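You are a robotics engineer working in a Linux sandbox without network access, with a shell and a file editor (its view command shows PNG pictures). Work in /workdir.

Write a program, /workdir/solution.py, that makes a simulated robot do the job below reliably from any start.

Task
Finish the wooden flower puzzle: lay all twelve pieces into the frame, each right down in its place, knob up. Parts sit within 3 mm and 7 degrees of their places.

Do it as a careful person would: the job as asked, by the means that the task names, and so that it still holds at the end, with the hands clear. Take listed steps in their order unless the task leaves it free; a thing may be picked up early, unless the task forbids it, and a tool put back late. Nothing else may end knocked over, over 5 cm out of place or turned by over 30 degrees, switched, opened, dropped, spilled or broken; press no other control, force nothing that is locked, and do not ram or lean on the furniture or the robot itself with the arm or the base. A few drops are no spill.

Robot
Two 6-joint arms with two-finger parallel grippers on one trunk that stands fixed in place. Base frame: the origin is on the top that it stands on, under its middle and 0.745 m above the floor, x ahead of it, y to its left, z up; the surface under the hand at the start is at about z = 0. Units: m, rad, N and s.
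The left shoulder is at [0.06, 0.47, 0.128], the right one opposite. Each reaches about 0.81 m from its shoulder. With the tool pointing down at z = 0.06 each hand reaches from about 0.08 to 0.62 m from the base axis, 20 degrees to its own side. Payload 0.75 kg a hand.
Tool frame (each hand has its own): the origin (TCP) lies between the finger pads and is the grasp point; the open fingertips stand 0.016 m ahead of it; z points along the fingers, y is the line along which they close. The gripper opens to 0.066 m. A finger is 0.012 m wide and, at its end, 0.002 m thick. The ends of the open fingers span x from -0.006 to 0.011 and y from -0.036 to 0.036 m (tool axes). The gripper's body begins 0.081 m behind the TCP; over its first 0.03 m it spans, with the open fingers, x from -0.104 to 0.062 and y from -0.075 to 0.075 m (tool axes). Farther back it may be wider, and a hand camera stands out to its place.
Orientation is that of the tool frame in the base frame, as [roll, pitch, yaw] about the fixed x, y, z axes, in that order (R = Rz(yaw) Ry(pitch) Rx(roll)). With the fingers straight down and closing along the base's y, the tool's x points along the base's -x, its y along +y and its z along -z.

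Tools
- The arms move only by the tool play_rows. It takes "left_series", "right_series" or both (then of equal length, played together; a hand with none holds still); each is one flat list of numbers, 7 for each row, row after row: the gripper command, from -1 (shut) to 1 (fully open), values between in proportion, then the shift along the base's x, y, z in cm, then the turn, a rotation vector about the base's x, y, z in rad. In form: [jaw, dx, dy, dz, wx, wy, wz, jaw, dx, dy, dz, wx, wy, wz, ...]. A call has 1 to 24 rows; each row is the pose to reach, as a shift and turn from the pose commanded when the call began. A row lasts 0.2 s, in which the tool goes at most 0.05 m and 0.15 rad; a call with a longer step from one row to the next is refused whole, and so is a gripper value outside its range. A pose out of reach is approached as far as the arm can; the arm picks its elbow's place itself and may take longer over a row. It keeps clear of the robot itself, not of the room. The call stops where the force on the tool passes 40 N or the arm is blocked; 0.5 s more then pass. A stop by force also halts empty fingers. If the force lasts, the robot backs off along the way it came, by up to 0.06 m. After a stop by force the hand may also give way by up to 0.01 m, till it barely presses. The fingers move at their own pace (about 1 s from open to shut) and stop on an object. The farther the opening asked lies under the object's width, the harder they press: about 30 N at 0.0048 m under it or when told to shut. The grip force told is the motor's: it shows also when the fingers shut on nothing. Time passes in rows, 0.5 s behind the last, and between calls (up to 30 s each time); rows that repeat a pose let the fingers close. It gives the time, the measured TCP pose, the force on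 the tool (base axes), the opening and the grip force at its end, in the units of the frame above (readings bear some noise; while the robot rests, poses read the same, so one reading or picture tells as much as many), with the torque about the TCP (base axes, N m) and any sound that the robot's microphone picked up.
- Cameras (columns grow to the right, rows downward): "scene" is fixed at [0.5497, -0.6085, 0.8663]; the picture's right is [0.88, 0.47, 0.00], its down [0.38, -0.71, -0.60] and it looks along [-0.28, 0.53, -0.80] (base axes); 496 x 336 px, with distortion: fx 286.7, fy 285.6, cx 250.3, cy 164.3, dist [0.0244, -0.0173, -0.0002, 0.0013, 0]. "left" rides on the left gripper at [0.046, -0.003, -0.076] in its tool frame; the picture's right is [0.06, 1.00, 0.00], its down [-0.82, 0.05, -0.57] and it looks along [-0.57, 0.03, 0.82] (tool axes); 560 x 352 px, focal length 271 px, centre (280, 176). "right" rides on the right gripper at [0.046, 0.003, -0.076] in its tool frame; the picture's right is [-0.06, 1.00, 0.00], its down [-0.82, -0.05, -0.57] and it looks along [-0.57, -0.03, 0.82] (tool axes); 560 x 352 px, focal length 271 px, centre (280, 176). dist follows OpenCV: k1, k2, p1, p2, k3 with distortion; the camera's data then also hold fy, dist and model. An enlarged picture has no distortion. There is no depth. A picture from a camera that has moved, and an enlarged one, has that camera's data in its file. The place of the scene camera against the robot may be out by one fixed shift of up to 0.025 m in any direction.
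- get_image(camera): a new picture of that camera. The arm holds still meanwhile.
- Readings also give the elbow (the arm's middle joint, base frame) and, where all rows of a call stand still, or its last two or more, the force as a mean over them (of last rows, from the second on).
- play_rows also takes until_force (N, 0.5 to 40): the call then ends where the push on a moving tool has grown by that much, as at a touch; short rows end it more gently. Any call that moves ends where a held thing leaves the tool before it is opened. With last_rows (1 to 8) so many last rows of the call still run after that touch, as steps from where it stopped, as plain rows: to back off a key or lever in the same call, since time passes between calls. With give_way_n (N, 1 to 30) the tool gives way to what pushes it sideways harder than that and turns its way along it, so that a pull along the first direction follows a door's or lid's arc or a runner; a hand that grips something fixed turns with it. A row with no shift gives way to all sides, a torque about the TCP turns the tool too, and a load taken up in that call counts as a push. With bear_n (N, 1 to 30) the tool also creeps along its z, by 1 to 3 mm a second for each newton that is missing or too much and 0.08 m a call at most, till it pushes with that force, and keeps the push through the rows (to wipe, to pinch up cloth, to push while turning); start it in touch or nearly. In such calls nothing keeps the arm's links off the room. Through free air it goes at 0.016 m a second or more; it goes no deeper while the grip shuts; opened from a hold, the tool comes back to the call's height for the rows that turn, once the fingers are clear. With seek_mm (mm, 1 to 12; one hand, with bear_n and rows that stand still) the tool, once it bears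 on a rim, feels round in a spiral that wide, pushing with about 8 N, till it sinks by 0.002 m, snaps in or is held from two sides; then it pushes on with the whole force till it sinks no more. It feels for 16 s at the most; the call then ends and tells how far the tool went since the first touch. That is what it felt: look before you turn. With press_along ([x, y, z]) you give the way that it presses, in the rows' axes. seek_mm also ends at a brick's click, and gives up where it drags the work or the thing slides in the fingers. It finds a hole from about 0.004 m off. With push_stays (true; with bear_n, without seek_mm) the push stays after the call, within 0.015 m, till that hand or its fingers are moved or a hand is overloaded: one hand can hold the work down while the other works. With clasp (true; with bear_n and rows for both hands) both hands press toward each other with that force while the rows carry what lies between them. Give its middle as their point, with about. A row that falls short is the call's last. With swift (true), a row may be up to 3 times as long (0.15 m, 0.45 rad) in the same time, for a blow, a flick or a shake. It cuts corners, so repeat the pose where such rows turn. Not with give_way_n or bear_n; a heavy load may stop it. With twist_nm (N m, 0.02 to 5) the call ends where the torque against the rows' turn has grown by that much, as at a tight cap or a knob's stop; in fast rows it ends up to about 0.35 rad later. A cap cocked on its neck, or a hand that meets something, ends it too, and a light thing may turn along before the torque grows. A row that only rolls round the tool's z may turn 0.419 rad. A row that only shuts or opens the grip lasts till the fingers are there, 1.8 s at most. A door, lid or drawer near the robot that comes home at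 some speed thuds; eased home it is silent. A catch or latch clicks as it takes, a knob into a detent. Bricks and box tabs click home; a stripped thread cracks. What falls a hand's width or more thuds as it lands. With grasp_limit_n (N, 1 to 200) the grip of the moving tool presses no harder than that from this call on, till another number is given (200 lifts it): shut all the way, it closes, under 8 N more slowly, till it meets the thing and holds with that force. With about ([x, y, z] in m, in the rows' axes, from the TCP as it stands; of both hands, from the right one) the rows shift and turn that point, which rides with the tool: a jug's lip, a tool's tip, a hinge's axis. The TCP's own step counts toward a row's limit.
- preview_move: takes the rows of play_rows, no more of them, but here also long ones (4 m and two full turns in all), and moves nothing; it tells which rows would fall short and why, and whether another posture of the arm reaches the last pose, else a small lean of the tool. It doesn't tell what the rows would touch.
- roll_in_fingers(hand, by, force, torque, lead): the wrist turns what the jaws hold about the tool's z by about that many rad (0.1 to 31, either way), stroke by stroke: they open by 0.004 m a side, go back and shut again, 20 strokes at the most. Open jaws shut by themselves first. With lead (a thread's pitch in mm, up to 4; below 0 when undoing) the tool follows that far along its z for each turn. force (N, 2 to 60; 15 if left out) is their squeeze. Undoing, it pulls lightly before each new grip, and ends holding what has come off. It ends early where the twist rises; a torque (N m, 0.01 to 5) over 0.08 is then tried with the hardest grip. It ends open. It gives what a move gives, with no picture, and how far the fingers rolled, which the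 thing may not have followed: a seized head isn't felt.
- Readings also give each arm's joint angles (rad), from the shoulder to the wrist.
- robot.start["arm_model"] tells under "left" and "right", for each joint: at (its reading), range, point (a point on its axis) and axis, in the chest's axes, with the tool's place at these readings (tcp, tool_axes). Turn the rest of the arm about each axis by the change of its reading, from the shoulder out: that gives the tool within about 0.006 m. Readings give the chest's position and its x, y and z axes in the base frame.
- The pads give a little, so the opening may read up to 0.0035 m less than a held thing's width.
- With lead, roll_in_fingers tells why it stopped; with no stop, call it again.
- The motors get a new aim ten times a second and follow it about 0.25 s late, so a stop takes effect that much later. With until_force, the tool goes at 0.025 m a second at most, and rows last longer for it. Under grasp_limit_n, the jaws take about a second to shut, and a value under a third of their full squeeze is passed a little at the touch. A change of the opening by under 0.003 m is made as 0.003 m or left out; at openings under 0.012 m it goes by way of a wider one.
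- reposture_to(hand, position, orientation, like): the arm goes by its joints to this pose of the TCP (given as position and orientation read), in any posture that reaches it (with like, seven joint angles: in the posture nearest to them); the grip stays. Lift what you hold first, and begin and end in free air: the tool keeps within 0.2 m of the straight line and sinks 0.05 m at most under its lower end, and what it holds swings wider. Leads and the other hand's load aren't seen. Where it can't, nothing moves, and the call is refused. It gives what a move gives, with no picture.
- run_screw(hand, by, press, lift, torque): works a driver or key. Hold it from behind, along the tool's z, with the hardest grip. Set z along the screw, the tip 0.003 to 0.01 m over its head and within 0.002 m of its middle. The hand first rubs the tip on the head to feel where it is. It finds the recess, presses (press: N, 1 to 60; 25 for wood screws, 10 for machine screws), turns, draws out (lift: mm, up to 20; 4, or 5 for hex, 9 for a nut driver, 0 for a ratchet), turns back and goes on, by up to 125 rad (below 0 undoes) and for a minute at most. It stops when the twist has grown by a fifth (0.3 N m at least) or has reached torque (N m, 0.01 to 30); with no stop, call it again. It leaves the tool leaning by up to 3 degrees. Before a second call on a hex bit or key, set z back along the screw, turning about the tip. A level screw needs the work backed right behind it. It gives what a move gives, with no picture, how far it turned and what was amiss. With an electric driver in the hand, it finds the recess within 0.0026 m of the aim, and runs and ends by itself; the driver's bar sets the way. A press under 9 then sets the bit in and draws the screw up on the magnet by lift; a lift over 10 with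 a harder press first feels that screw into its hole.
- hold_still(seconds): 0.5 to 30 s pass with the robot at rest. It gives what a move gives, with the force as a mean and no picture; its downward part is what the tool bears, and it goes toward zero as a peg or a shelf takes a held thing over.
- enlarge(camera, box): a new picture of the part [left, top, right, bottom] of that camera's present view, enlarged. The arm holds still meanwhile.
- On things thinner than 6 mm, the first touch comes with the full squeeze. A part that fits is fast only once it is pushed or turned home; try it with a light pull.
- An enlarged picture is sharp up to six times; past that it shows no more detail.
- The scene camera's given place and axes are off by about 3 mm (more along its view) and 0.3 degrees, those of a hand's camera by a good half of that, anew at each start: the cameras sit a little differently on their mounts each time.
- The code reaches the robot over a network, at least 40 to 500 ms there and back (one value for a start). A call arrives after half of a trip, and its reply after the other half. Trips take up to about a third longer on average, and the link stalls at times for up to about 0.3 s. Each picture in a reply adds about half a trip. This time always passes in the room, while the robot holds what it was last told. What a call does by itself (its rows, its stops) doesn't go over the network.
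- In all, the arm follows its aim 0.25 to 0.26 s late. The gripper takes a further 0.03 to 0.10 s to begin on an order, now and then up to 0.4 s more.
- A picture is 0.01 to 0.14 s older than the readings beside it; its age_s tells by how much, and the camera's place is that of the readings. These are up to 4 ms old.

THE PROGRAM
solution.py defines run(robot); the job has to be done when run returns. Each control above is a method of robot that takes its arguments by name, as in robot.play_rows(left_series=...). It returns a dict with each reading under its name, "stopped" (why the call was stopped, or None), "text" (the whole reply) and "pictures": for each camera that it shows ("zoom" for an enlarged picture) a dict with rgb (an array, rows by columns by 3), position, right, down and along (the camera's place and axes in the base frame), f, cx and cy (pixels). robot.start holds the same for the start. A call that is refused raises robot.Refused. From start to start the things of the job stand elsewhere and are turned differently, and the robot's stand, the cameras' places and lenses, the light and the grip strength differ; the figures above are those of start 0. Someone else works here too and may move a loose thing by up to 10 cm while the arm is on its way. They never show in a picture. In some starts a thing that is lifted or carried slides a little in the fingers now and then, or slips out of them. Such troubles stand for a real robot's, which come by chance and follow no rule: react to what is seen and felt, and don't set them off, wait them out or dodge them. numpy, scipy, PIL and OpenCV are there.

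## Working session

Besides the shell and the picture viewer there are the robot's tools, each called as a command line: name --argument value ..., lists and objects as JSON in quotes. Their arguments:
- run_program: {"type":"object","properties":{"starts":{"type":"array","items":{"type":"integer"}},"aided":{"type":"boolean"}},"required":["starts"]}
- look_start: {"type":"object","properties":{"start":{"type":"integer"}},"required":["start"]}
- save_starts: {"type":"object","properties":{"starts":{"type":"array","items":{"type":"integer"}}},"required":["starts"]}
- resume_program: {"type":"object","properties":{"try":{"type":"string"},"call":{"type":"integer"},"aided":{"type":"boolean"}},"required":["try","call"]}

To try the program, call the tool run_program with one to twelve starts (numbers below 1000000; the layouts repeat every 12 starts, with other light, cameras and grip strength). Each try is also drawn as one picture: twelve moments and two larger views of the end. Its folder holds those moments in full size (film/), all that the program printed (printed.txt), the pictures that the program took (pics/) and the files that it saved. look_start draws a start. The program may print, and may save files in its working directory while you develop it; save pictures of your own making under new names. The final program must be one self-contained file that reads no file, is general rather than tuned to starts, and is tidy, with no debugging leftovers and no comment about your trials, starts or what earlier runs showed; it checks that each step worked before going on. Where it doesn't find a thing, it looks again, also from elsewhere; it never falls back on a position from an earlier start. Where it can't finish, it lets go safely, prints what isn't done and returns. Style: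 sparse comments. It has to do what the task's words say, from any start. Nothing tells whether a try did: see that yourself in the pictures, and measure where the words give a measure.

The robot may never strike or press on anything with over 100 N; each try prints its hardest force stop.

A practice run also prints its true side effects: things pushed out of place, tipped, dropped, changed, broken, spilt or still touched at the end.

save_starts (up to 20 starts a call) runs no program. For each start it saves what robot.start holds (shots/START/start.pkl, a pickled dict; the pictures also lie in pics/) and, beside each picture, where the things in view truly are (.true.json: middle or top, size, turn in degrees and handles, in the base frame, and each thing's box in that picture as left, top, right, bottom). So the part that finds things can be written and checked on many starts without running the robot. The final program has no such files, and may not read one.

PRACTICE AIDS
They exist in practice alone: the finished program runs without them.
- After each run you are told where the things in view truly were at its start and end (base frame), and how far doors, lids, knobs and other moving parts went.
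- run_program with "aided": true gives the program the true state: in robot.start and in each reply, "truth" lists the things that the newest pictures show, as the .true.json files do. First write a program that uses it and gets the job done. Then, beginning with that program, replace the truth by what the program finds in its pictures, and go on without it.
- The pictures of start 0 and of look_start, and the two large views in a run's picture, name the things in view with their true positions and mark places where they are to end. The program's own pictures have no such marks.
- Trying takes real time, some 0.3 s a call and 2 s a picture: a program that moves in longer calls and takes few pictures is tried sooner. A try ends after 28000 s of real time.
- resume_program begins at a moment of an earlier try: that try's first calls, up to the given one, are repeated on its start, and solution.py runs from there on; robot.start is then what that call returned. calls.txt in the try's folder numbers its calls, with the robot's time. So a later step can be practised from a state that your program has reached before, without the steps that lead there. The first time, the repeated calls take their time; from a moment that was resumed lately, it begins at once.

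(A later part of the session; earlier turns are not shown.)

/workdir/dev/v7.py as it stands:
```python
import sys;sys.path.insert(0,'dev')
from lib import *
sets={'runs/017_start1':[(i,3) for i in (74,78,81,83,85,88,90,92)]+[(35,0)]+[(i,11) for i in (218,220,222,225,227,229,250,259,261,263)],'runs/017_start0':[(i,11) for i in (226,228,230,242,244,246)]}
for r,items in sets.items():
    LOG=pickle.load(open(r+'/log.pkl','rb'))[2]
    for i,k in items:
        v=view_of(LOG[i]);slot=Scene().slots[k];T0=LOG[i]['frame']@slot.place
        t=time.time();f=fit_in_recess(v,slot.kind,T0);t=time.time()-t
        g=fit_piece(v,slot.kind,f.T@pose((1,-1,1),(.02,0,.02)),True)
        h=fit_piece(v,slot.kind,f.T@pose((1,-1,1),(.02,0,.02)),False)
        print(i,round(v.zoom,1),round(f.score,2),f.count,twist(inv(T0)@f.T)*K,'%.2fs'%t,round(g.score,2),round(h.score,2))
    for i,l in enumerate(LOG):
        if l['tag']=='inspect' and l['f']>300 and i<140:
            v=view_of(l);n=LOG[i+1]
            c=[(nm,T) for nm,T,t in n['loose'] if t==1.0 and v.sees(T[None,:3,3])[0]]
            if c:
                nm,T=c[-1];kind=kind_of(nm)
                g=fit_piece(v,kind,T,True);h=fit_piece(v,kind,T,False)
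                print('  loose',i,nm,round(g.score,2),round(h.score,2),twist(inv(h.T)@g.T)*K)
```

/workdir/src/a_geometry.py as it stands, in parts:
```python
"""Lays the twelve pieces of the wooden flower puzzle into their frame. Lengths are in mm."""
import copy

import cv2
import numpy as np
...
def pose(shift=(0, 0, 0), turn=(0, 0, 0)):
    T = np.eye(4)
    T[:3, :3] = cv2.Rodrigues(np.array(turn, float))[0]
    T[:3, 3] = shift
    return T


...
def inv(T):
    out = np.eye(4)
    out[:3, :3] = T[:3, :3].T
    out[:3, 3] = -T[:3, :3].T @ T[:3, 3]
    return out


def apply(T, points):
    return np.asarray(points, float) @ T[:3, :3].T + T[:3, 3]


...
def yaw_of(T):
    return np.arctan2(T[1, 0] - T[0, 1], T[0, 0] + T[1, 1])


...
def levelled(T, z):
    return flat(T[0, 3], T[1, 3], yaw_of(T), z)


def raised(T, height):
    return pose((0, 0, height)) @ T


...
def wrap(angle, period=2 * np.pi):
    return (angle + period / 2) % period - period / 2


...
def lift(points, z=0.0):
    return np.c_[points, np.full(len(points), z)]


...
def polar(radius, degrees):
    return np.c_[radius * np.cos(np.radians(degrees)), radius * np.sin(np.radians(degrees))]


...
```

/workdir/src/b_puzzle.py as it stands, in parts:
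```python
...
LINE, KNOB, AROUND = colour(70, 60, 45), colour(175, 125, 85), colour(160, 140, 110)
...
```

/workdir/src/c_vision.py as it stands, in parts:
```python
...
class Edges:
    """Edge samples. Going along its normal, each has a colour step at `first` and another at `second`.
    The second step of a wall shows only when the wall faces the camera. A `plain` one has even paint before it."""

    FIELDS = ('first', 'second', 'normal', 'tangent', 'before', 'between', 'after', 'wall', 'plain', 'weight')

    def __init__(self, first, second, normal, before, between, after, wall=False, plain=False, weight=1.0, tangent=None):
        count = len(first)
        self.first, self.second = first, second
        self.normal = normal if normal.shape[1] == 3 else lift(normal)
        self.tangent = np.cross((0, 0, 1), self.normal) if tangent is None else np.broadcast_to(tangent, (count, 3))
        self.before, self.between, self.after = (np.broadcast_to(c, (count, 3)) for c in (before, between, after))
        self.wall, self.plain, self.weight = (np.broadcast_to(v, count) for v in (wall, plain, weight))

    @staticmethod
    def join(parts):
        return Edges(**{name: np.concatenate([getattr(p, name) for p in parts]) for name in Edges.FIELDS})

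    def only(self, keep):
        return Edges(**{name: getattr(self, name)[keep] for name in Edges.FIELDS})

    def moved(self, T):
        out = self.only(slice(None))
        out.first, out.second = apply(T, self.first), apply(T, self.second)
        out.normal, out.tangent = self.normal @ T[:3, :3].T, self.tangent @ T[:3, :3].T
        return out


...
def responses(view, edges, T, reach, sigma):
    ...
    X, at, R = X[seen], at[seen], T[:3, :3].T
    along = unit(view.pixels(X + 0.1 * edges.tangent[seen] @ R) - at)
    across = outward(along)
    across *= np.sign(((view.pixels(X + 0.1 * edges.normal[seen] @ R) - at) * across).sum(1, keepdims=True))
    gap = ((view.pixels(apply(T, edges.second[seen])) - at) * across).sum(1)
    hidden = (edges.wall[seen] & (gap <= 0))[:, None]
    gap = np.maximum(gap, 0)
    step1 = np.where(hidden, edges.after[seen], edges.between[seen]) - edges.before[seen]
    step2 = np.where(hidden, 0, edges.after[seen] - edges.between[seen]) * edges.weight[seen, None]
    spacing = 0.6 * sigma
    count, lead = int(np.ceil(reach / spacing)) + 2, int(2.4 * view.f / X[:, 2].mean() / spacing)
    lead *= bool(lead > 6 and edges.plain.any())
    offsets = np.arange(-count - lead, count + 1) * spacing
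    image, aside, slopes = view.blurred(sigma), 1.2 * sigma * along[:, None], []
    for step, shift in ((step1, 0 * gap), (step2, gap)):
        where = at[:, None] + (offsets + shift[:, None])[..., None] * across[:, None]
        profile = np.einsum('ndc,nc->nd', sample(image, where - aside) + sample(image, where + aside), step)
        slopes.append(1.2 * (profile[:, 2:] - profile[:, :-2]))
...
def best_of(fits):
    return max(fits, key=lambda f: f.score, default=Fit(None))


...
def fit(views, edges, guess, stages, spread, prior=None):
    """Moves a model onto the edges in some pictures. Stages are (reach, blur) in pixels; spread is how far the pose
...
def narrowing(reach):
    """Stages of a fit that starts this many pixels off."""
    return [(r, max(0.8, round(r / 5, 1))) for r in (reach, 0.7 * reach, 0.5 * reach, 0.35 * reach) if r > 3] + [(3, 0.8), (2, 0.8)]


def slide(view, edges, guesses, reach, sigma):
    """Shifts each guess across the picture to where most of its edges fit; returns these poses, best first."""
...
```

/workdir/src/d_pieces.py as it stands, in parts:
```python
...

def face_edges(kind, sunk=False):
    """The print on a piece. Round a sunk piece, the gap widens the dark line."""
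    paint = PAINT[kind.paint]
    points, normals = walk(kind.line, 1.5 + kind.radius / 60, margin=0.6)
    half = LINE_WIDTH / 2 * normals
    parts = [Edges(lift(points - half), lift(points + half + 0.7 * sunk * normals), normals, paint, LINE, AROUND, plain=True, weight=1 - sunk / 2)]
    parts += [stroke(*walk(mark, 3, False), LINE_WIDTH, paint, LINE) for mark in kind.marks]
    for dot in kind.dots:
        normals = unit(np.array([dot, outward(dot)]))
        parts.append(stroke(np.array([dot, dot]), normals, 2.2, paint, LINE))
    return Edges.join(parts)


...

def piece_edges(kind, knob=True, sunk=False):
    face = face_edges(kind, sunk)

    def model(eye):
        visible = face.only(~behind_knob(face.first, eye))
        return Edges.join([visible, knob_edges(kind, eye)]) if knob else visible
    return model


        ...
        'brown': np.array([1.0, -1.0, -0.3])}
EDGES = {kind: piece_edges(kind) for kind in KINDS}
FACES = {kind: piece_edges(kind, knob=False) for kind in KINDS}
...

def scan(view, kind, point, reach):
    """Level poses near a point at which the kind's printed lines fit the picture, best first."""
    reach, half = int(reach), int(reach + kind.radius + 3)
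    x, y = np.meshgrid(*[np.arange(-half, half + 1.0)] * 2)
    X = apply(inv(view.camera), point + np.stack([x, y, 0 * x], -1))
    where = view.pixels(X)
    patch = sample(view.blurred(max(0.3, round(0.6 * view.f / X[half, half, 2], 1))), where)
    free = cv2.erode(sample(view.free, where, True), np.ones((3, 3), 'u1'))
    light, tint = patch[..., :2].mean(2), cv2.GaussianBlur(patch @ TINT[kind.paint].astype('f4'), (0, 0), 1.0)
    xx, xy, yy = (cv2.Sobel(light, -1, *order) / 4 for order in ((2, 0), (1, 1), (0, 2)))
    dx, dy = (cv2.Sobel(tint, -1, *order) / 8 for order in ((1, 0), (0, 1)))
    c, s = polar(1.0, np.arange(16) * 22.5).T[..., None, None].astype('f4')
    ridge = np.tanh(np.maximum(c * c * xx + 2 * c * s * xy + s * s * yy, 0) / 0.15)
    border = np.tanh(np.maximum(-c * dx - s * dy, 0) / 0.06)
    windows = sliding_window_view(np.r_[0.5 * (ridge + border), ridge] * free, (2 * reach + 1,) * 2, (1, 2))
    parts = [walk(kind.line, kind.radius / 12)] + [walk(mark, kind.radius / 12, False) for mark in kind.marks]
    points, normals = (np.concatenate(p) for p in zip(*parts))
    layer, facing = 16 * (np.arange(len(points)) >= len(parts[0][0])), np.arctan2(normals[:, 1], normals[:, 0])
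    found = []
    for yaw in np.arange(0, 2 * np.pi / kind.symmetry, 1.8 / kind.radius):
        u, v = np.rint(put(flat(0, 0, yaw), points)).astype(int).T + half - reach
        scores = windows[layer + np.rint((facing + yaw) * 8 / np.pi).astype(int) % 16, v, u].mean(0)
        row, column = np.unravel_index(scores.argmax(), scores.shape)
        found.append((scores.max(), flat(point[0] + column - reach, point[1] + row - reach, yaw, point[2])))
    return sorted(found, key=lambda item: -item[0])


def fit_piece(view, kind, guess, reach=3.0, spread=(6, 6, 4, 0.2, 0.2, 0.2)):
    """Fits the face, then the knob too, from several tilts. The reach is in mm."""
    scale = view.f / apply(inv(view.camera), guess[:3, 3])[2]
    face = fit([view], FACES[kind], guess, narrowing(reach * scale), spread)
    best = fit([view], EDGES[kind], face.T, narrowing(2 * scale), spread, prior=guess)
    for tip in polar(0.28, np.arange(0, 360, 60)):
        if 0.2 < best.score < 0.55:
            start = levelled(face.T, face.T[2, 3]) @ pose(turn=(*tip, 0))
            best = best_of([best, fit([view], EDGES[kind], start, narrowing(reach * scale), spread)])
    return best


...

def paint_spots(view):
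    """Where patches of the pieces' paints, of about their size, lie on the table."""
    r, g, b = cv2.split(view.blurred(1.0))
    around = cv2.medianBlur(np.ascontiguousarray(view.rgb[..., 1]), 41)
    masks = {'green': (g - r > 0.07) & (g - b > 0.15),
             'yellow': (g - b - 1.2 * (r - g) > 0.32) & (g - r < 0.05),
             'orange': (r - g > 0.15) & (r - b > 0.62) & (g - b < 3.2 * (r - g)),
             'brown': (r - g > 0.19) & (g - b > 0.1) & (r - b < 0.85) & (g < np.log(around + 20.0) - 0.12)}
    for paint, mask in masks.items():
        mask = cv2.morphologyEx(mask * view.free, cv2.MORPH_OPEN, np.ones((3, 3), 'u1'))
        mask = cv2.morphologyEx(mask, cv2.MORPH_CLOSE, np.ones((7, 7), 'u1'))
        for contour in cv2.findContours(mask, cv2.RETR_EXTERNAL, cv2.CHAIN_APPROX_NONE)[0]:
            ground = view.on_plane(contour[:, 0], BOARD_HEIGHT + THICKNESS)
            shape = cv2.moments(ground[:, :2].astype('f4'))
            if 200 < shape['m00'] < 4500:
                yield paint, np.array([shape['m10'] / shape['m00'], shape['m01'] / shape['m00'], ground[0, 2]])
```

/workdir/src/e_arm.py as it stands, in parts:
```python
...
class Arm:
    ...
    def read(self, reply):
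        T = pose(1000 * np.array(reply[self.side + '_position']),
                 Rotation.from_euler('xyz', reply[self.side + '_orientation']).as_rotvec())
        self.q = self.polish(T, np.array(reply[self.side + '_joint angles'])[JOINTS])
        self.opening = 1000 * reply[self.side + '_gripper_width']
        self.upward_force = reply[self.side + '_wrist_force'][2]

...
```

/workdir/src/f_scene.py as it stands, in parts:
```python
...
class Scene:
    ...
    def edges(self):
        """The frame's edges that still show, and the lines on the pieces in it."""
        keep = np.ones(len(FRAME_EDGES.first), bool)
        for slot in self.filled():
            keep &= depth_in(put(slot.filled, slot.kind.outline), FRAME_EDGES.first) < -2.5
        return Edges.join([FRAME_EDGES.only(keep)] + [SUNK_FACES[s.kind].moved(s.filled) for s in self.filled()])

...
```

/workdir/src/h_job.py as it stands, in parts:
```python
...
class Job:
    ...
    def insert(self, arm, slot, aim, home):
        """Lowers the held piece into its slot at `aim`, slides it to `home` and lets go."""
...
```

```bash
cd /workdir && cat > dev/ed.py <<'EOF'
import glob
def sub(old, new):
    hits=[p for p in sorted(glob.glob('/workdir/src/*.py')) for _ in range(open(p).read().count(old))]
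    assert len(hits)==1,(old,hits)
    s=open(hits[0]).read();open(hits[0],'w').write(s.replace(old,new))
def between(a, b, new):
    """replaces from the start of a up to (not including) b; b=None: to the end"""
    hits=[p for p in sorted(glob.glob('/workdir/src/*.py')) for _ in range(open(p).read().count(a))]
    assert len(hits)==1,(a,hits)
    s=open(hits[0]).read();i=s.index(a);j=len(s) if b is None else s.index(b,i+1)
    open(hits[0],'w').write(s[:i]+new+s[j:])
EOF
python - <<'EOF'
import sys;sys.path.insert(0,'dev')
from ed import *
sub('''The second step of a wall shows only when the wall faces the camera. A `plain` one has even paint before it."""''',
'''The second step of a wall shows only when the wall faces the camera. A `plain` one has even paint before it,
    and its second step counts only while the two blur into one."""''')
sub('''    step2 = np.where(hidden, 0, edges.after[seen] - edges.between[seen]) * edges.weight[seen, None]
''','''    step2 = np.where(hidden | (edges.plain[seen] & (gap > 3))[:, None], 0, edges.after[seen] - edges.between[seen])
    step2 = step2 * edges.weight[seen, None]
''')
sub('''    parts = [Edges(lift(points - half), lift(points + half + 0.7 * sunk * normals), normals, paint, LINE, AROUND, plain=True, weight=1 - sunk / 2)]
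''','''    outer = points + half + 0.3 * sunk * normals
    parts = [Edges(lift(points - half), lift(outer), normals, paint, LINE, AROUND, plain=sunk, weight=1 - sunk / 2)]
''')
sub('''def piece_edges(kind, knob=True, sunk=False):
''','''@cache
def piece_edges(kind, sunk=False, knob=True):
''')
sub('def face_edges(kind, sunk=False):','@cache\ndef face_edges(kind, sunk):')
sub('import copy\n','import copy\nfrom functools import cache\n')
between('EDGES = {kind: piece_edges(kind) for','\n\ndef scan','')
between('def fit_piece','def paint_spots','''def fit_piece(view, kind, guess, sunk, reach=3.0, spread=(6, 6, 4, 0.2, 0.2, 0.2)):
    """Fits the face, then the knob too, from several tilts. The reach is in mm."""
    scale, whole = view.f / apply(inv(view.camera), guess[:3, 3])[2], piece_edges(kind, sunk)
    face = fit([view], piece_edges(kind, sunk, knob=False), guess, narrowing(reach * scale), spread)
    best = fit([view], whole, face.T, narrowing(2 * scale), spread, prior=guess)
    for tip in polar(0.28, np.arange(0, 360, 60)):
        if 0.2 < best.score < 0.55:
            start = levelled(face.T, face.T[2, 3]) @ pose(turn=(*tip, 0))
            best = best_of([best, fit([view], whole, start, narrowing(reach * scale), spread)])
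    return best


def fit_in_recess(view, kind, guess):
    """Fits a piece that may lie flat in its recess or lean on the rim."""
    scale, whole = view.f / apply(inv(view.camera), guess[:3, 3])[2], piece_edges(kind, True)
    leaning = [guess @ pose((0, 0, 2.7), (*tip, 0)) for tip in polar(0.14, np.arange(0, 360, 60))]
    starts = slide(view, whole, [guess, raised(guess, 6)] + leaning, 5 * scale, max(0.8, round(0.3 * scale, 1)))
    return best_of(fit([view], whole, T, narrowing(2 * scale), (6, 6, 4, 0.2, 0.2, 0.2)) for T in starts[:3])


def search_piece(view, kind, point, sunk, reach=14.0, tries=3):
    """The best fit of a kind at any turn, with its knob near a point."""
    found, starts = scan(view, kind, point, reach), []
    for score, T in found:
        apart = all(abs(wrap(yaw_of(T) - yaw_of(S), 2 * np.pi / kind.symmetry)) * kind.radius > 7 for S in starts)
        if apart and score > max(0.12, 0.8 * found[0][0]) and len(starts) < tries:
            starts.append(T)
    return best_of(fit_piece(view, kind, T, sunk) for T in starts)


''')
EOF
python dev/v7.py
```

```text
74 3.0 0.66 91 [ 0.24 -0.12  1.02  0.53 -0.87 -2.63] 0.17s 0.66 0.37
78 4.4 0.58 92 [ 0.25 -0.2   1.02  2.33 -0.96 -1.66] 0.15s 0.58 0.36
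81 3.1 0.67 91 [ 0.09 -0.    1.03 -0.4  -0.33 -3.03] 0.13s 0.67 0.38
83 3.1 0.55 92 [ 0.55  0.13  1.04 -2.62 -2.9  -2.44] 0.13s 0.55 0.33
85 4.3 0.58 91 [ 0.3  -0.22  0.95  3.05  0.06 -1.54] 0.15s 0.59 0.36
88 3.1 0.66 91 [ 0.26 -0.1   1.06 -0.38  0.07 -3.25] 0.14s 0.66 0.37
90 3.2 0.54 92 [ 0.46 -0.21  1.06 -4.64 -1.   -2.43] 0.16s 0.54 0.34
92 4.4 0.57 91 [ 0.1  -0.09  0.98  3.28 -1.45 -1.74] 0.18s 0.58 0.35
35 2.6 0.66 124 [-0.18 -0.73  1.05 -0.84  1.71 -0.8 ] 0.20s 0.66 0.44
218 3.2 0.59 104 [ 0.79 -0.75  0.64 -3.81 -5.01 -4.48] 0.18s 0.59 0.37
220 3.2 0.52 105 [ 0.63 -0.83  0.02  5.45 24.86 -5.64] 0.18s 0.52 0.35
222 3.4 0.61 104 [ 1.01 -0.66  0.38 -0.93 -3.11 -5.73] 0.20s 0.61 0.37
225 3.4 0.6 104 [ 0.86 -0.66  0.52 -2.61  1.06 -3.52] 0.20s 0.6 0.35
227 3.4 0.51 104 [ 0.83 -1.15  0.15  2.37  3.5  -4.37] 0.20s 0.51 0.34
229 3.3 0.59 104 [ 1.02 -0.69  0.46 -0.1  -2.72 -4.74] 0.21s 0.59 0.37
250 3.5 0.61 104 [ 0.82 -0.5   0.56 -0.92 -3.45 -6.37] 0.21s 0.61 0.62
259 3.3 0.6 104 [ 0.12 -0.1   0.26 -5.96 -5.31 -2.15] 0.19s 0.6 0.35
261 3.4 0.34 104 [   0.47   -0.16    3.91 -159.07   10.68   10.54] 0.19s 0.51 0.32
263 3.4 0.62 104 [ 0.22 -0.1   0.17 -3.09 -3.77 -3.27] 0.19s 0.61 0.37
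  loose 26 large leaf 0.61 0.65 [-0.04 -0.02 -0.2   0.93 -0.85  1.12]
  loose 35 large leaf 0.66 0.36 [ -1.52   0.19  -3.76 -13.14  18.88  -3.13]
  loose 47 long leaf 0.73 0.74 [ 0.1  -0.08  0.23  3.75  0.39  0.53]
  loose 56 broad leaf 0.61 0.57 [ 0.08  0.05 -0.4  -3.12 -1.4   0.77]
  loose 65 small leaf 0.55 0.57 [ 0.05 -0.05  0.17 -1.01 -1.26 -1.07]
  loose 74 small leaf 0.66 0.37 [ -2.15  -0.42  -6.38 -30.2   63.83  -5.74]
  loose 76 small leaf 0.53 0.34 [ -1.4   -1.73  -6.38 -23.7  -10.43   3.61]
  loose 95 stalk 0.58 0.7 [ 0.03  0.05 -0.36 -5.81  2.68  0.62]
  loose 104 petal 0.65 0.66 [-0.01 -0.1   0.42  1.59  0.47  1.06]
  loose 113 petal 0.73 0.75 [-0.02 -0.    0.14 -0.19 -1.7  -0.56]
  loose 122 petal 0.74 0.75 [-0.02  0.01  0.2   0.09 -3.17 -0.5 ]
  loose 131 petal 0.66 0.67 [-0.06  0.06  0.39  0.27 -2.2  -0.59]
226 3.6 0.6 104 [-1.31 -0.95  0.04  2.6   3.41 19.96] 0.17s 0.6 0.34
228 3.6 0.51 105 [-1.17 -0.94  0.23  4.79  3.11 20.52] 0.19s 0.51 0.22
230 3.5 0.6 105 [-1.12 -0.45  0.13  2.91 20.42 19.49] 0.19s 0.6 0.59
242 3.4 0.6 105 [-1.08  0.13  0.76  6.43 -2.51  4.96] 0.19s 0.59 0.33
244 3.6 0.52 104 [-0.86 -0.03  0.91  8.44 -5.13  5.5 ] 0.19s 0.53 0.19
246 3.3 0.63 105 [-0.92  0.33  0.77  6.53 11.26  4.7 ] 0.19s 0.63 0.4
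  loose 26 large leaf 0.7 0.64 [-0.02 -0.   -0.15  2.62 -0.4   0.32]
  loose 35 long leaf 0.73 0.73 [ 0.02  0.05  0.21 -0.53  1.52 -0.09]
  loose 46 broad leaf 0.56 0.54 [ 0.08 -0.04 -0.33  3.11 -2.06 -1.68]
  loose 55 small leaf 0.6 0.65 [-0.01  0.01  0.13  6.1   5.57 -0.52]
  loose 64 stalk 0.69 0.73 [ 0.06  0.03 -0.41 -3.71  1.37  0.49]
  loose 73 petal 0.73 0.75 [ 0.01  0.05  0.19 -1.22 -0.73 -0.49]
  loose 76 petal 0.73 0.75 [ 0.    0.06  0.26 -0.44 -0.98 -0.88]
  loose 78 petal 0.75 0.76 [ 0.    0.05  0.21 -0.43 -0.57 -0.06]
  loose 80 petal 0.75 0.76 [-0.    0.06  0.24 -0.5  -1.35 -0.52]
  loose 89 petal 0.72 0.74 [ 0.03  0.04  0.2  -0.85  0.45  0.22]
  loose 98 petal 0.72 0.74 [ 0.06  0.01  0.27 -1.17  0.85 -0.74]
  loose 111 petal 0.72 0.73 [ 0.03  0.02  0.09 -0.19  0.01 -0.72]
  loose 120 petal 0.72 0.73 [-0.01  0.01  0.13 -0.38 -1.61 -0.58]
  loose 129 petal 0.74 0.75 [0.06 0.03 0.21 0.17 0.77 0.15]
  loose 138 middle 0.59 0.6 [ 0.01 -0.01 -0.08  7.44  0.89  0.81]
```

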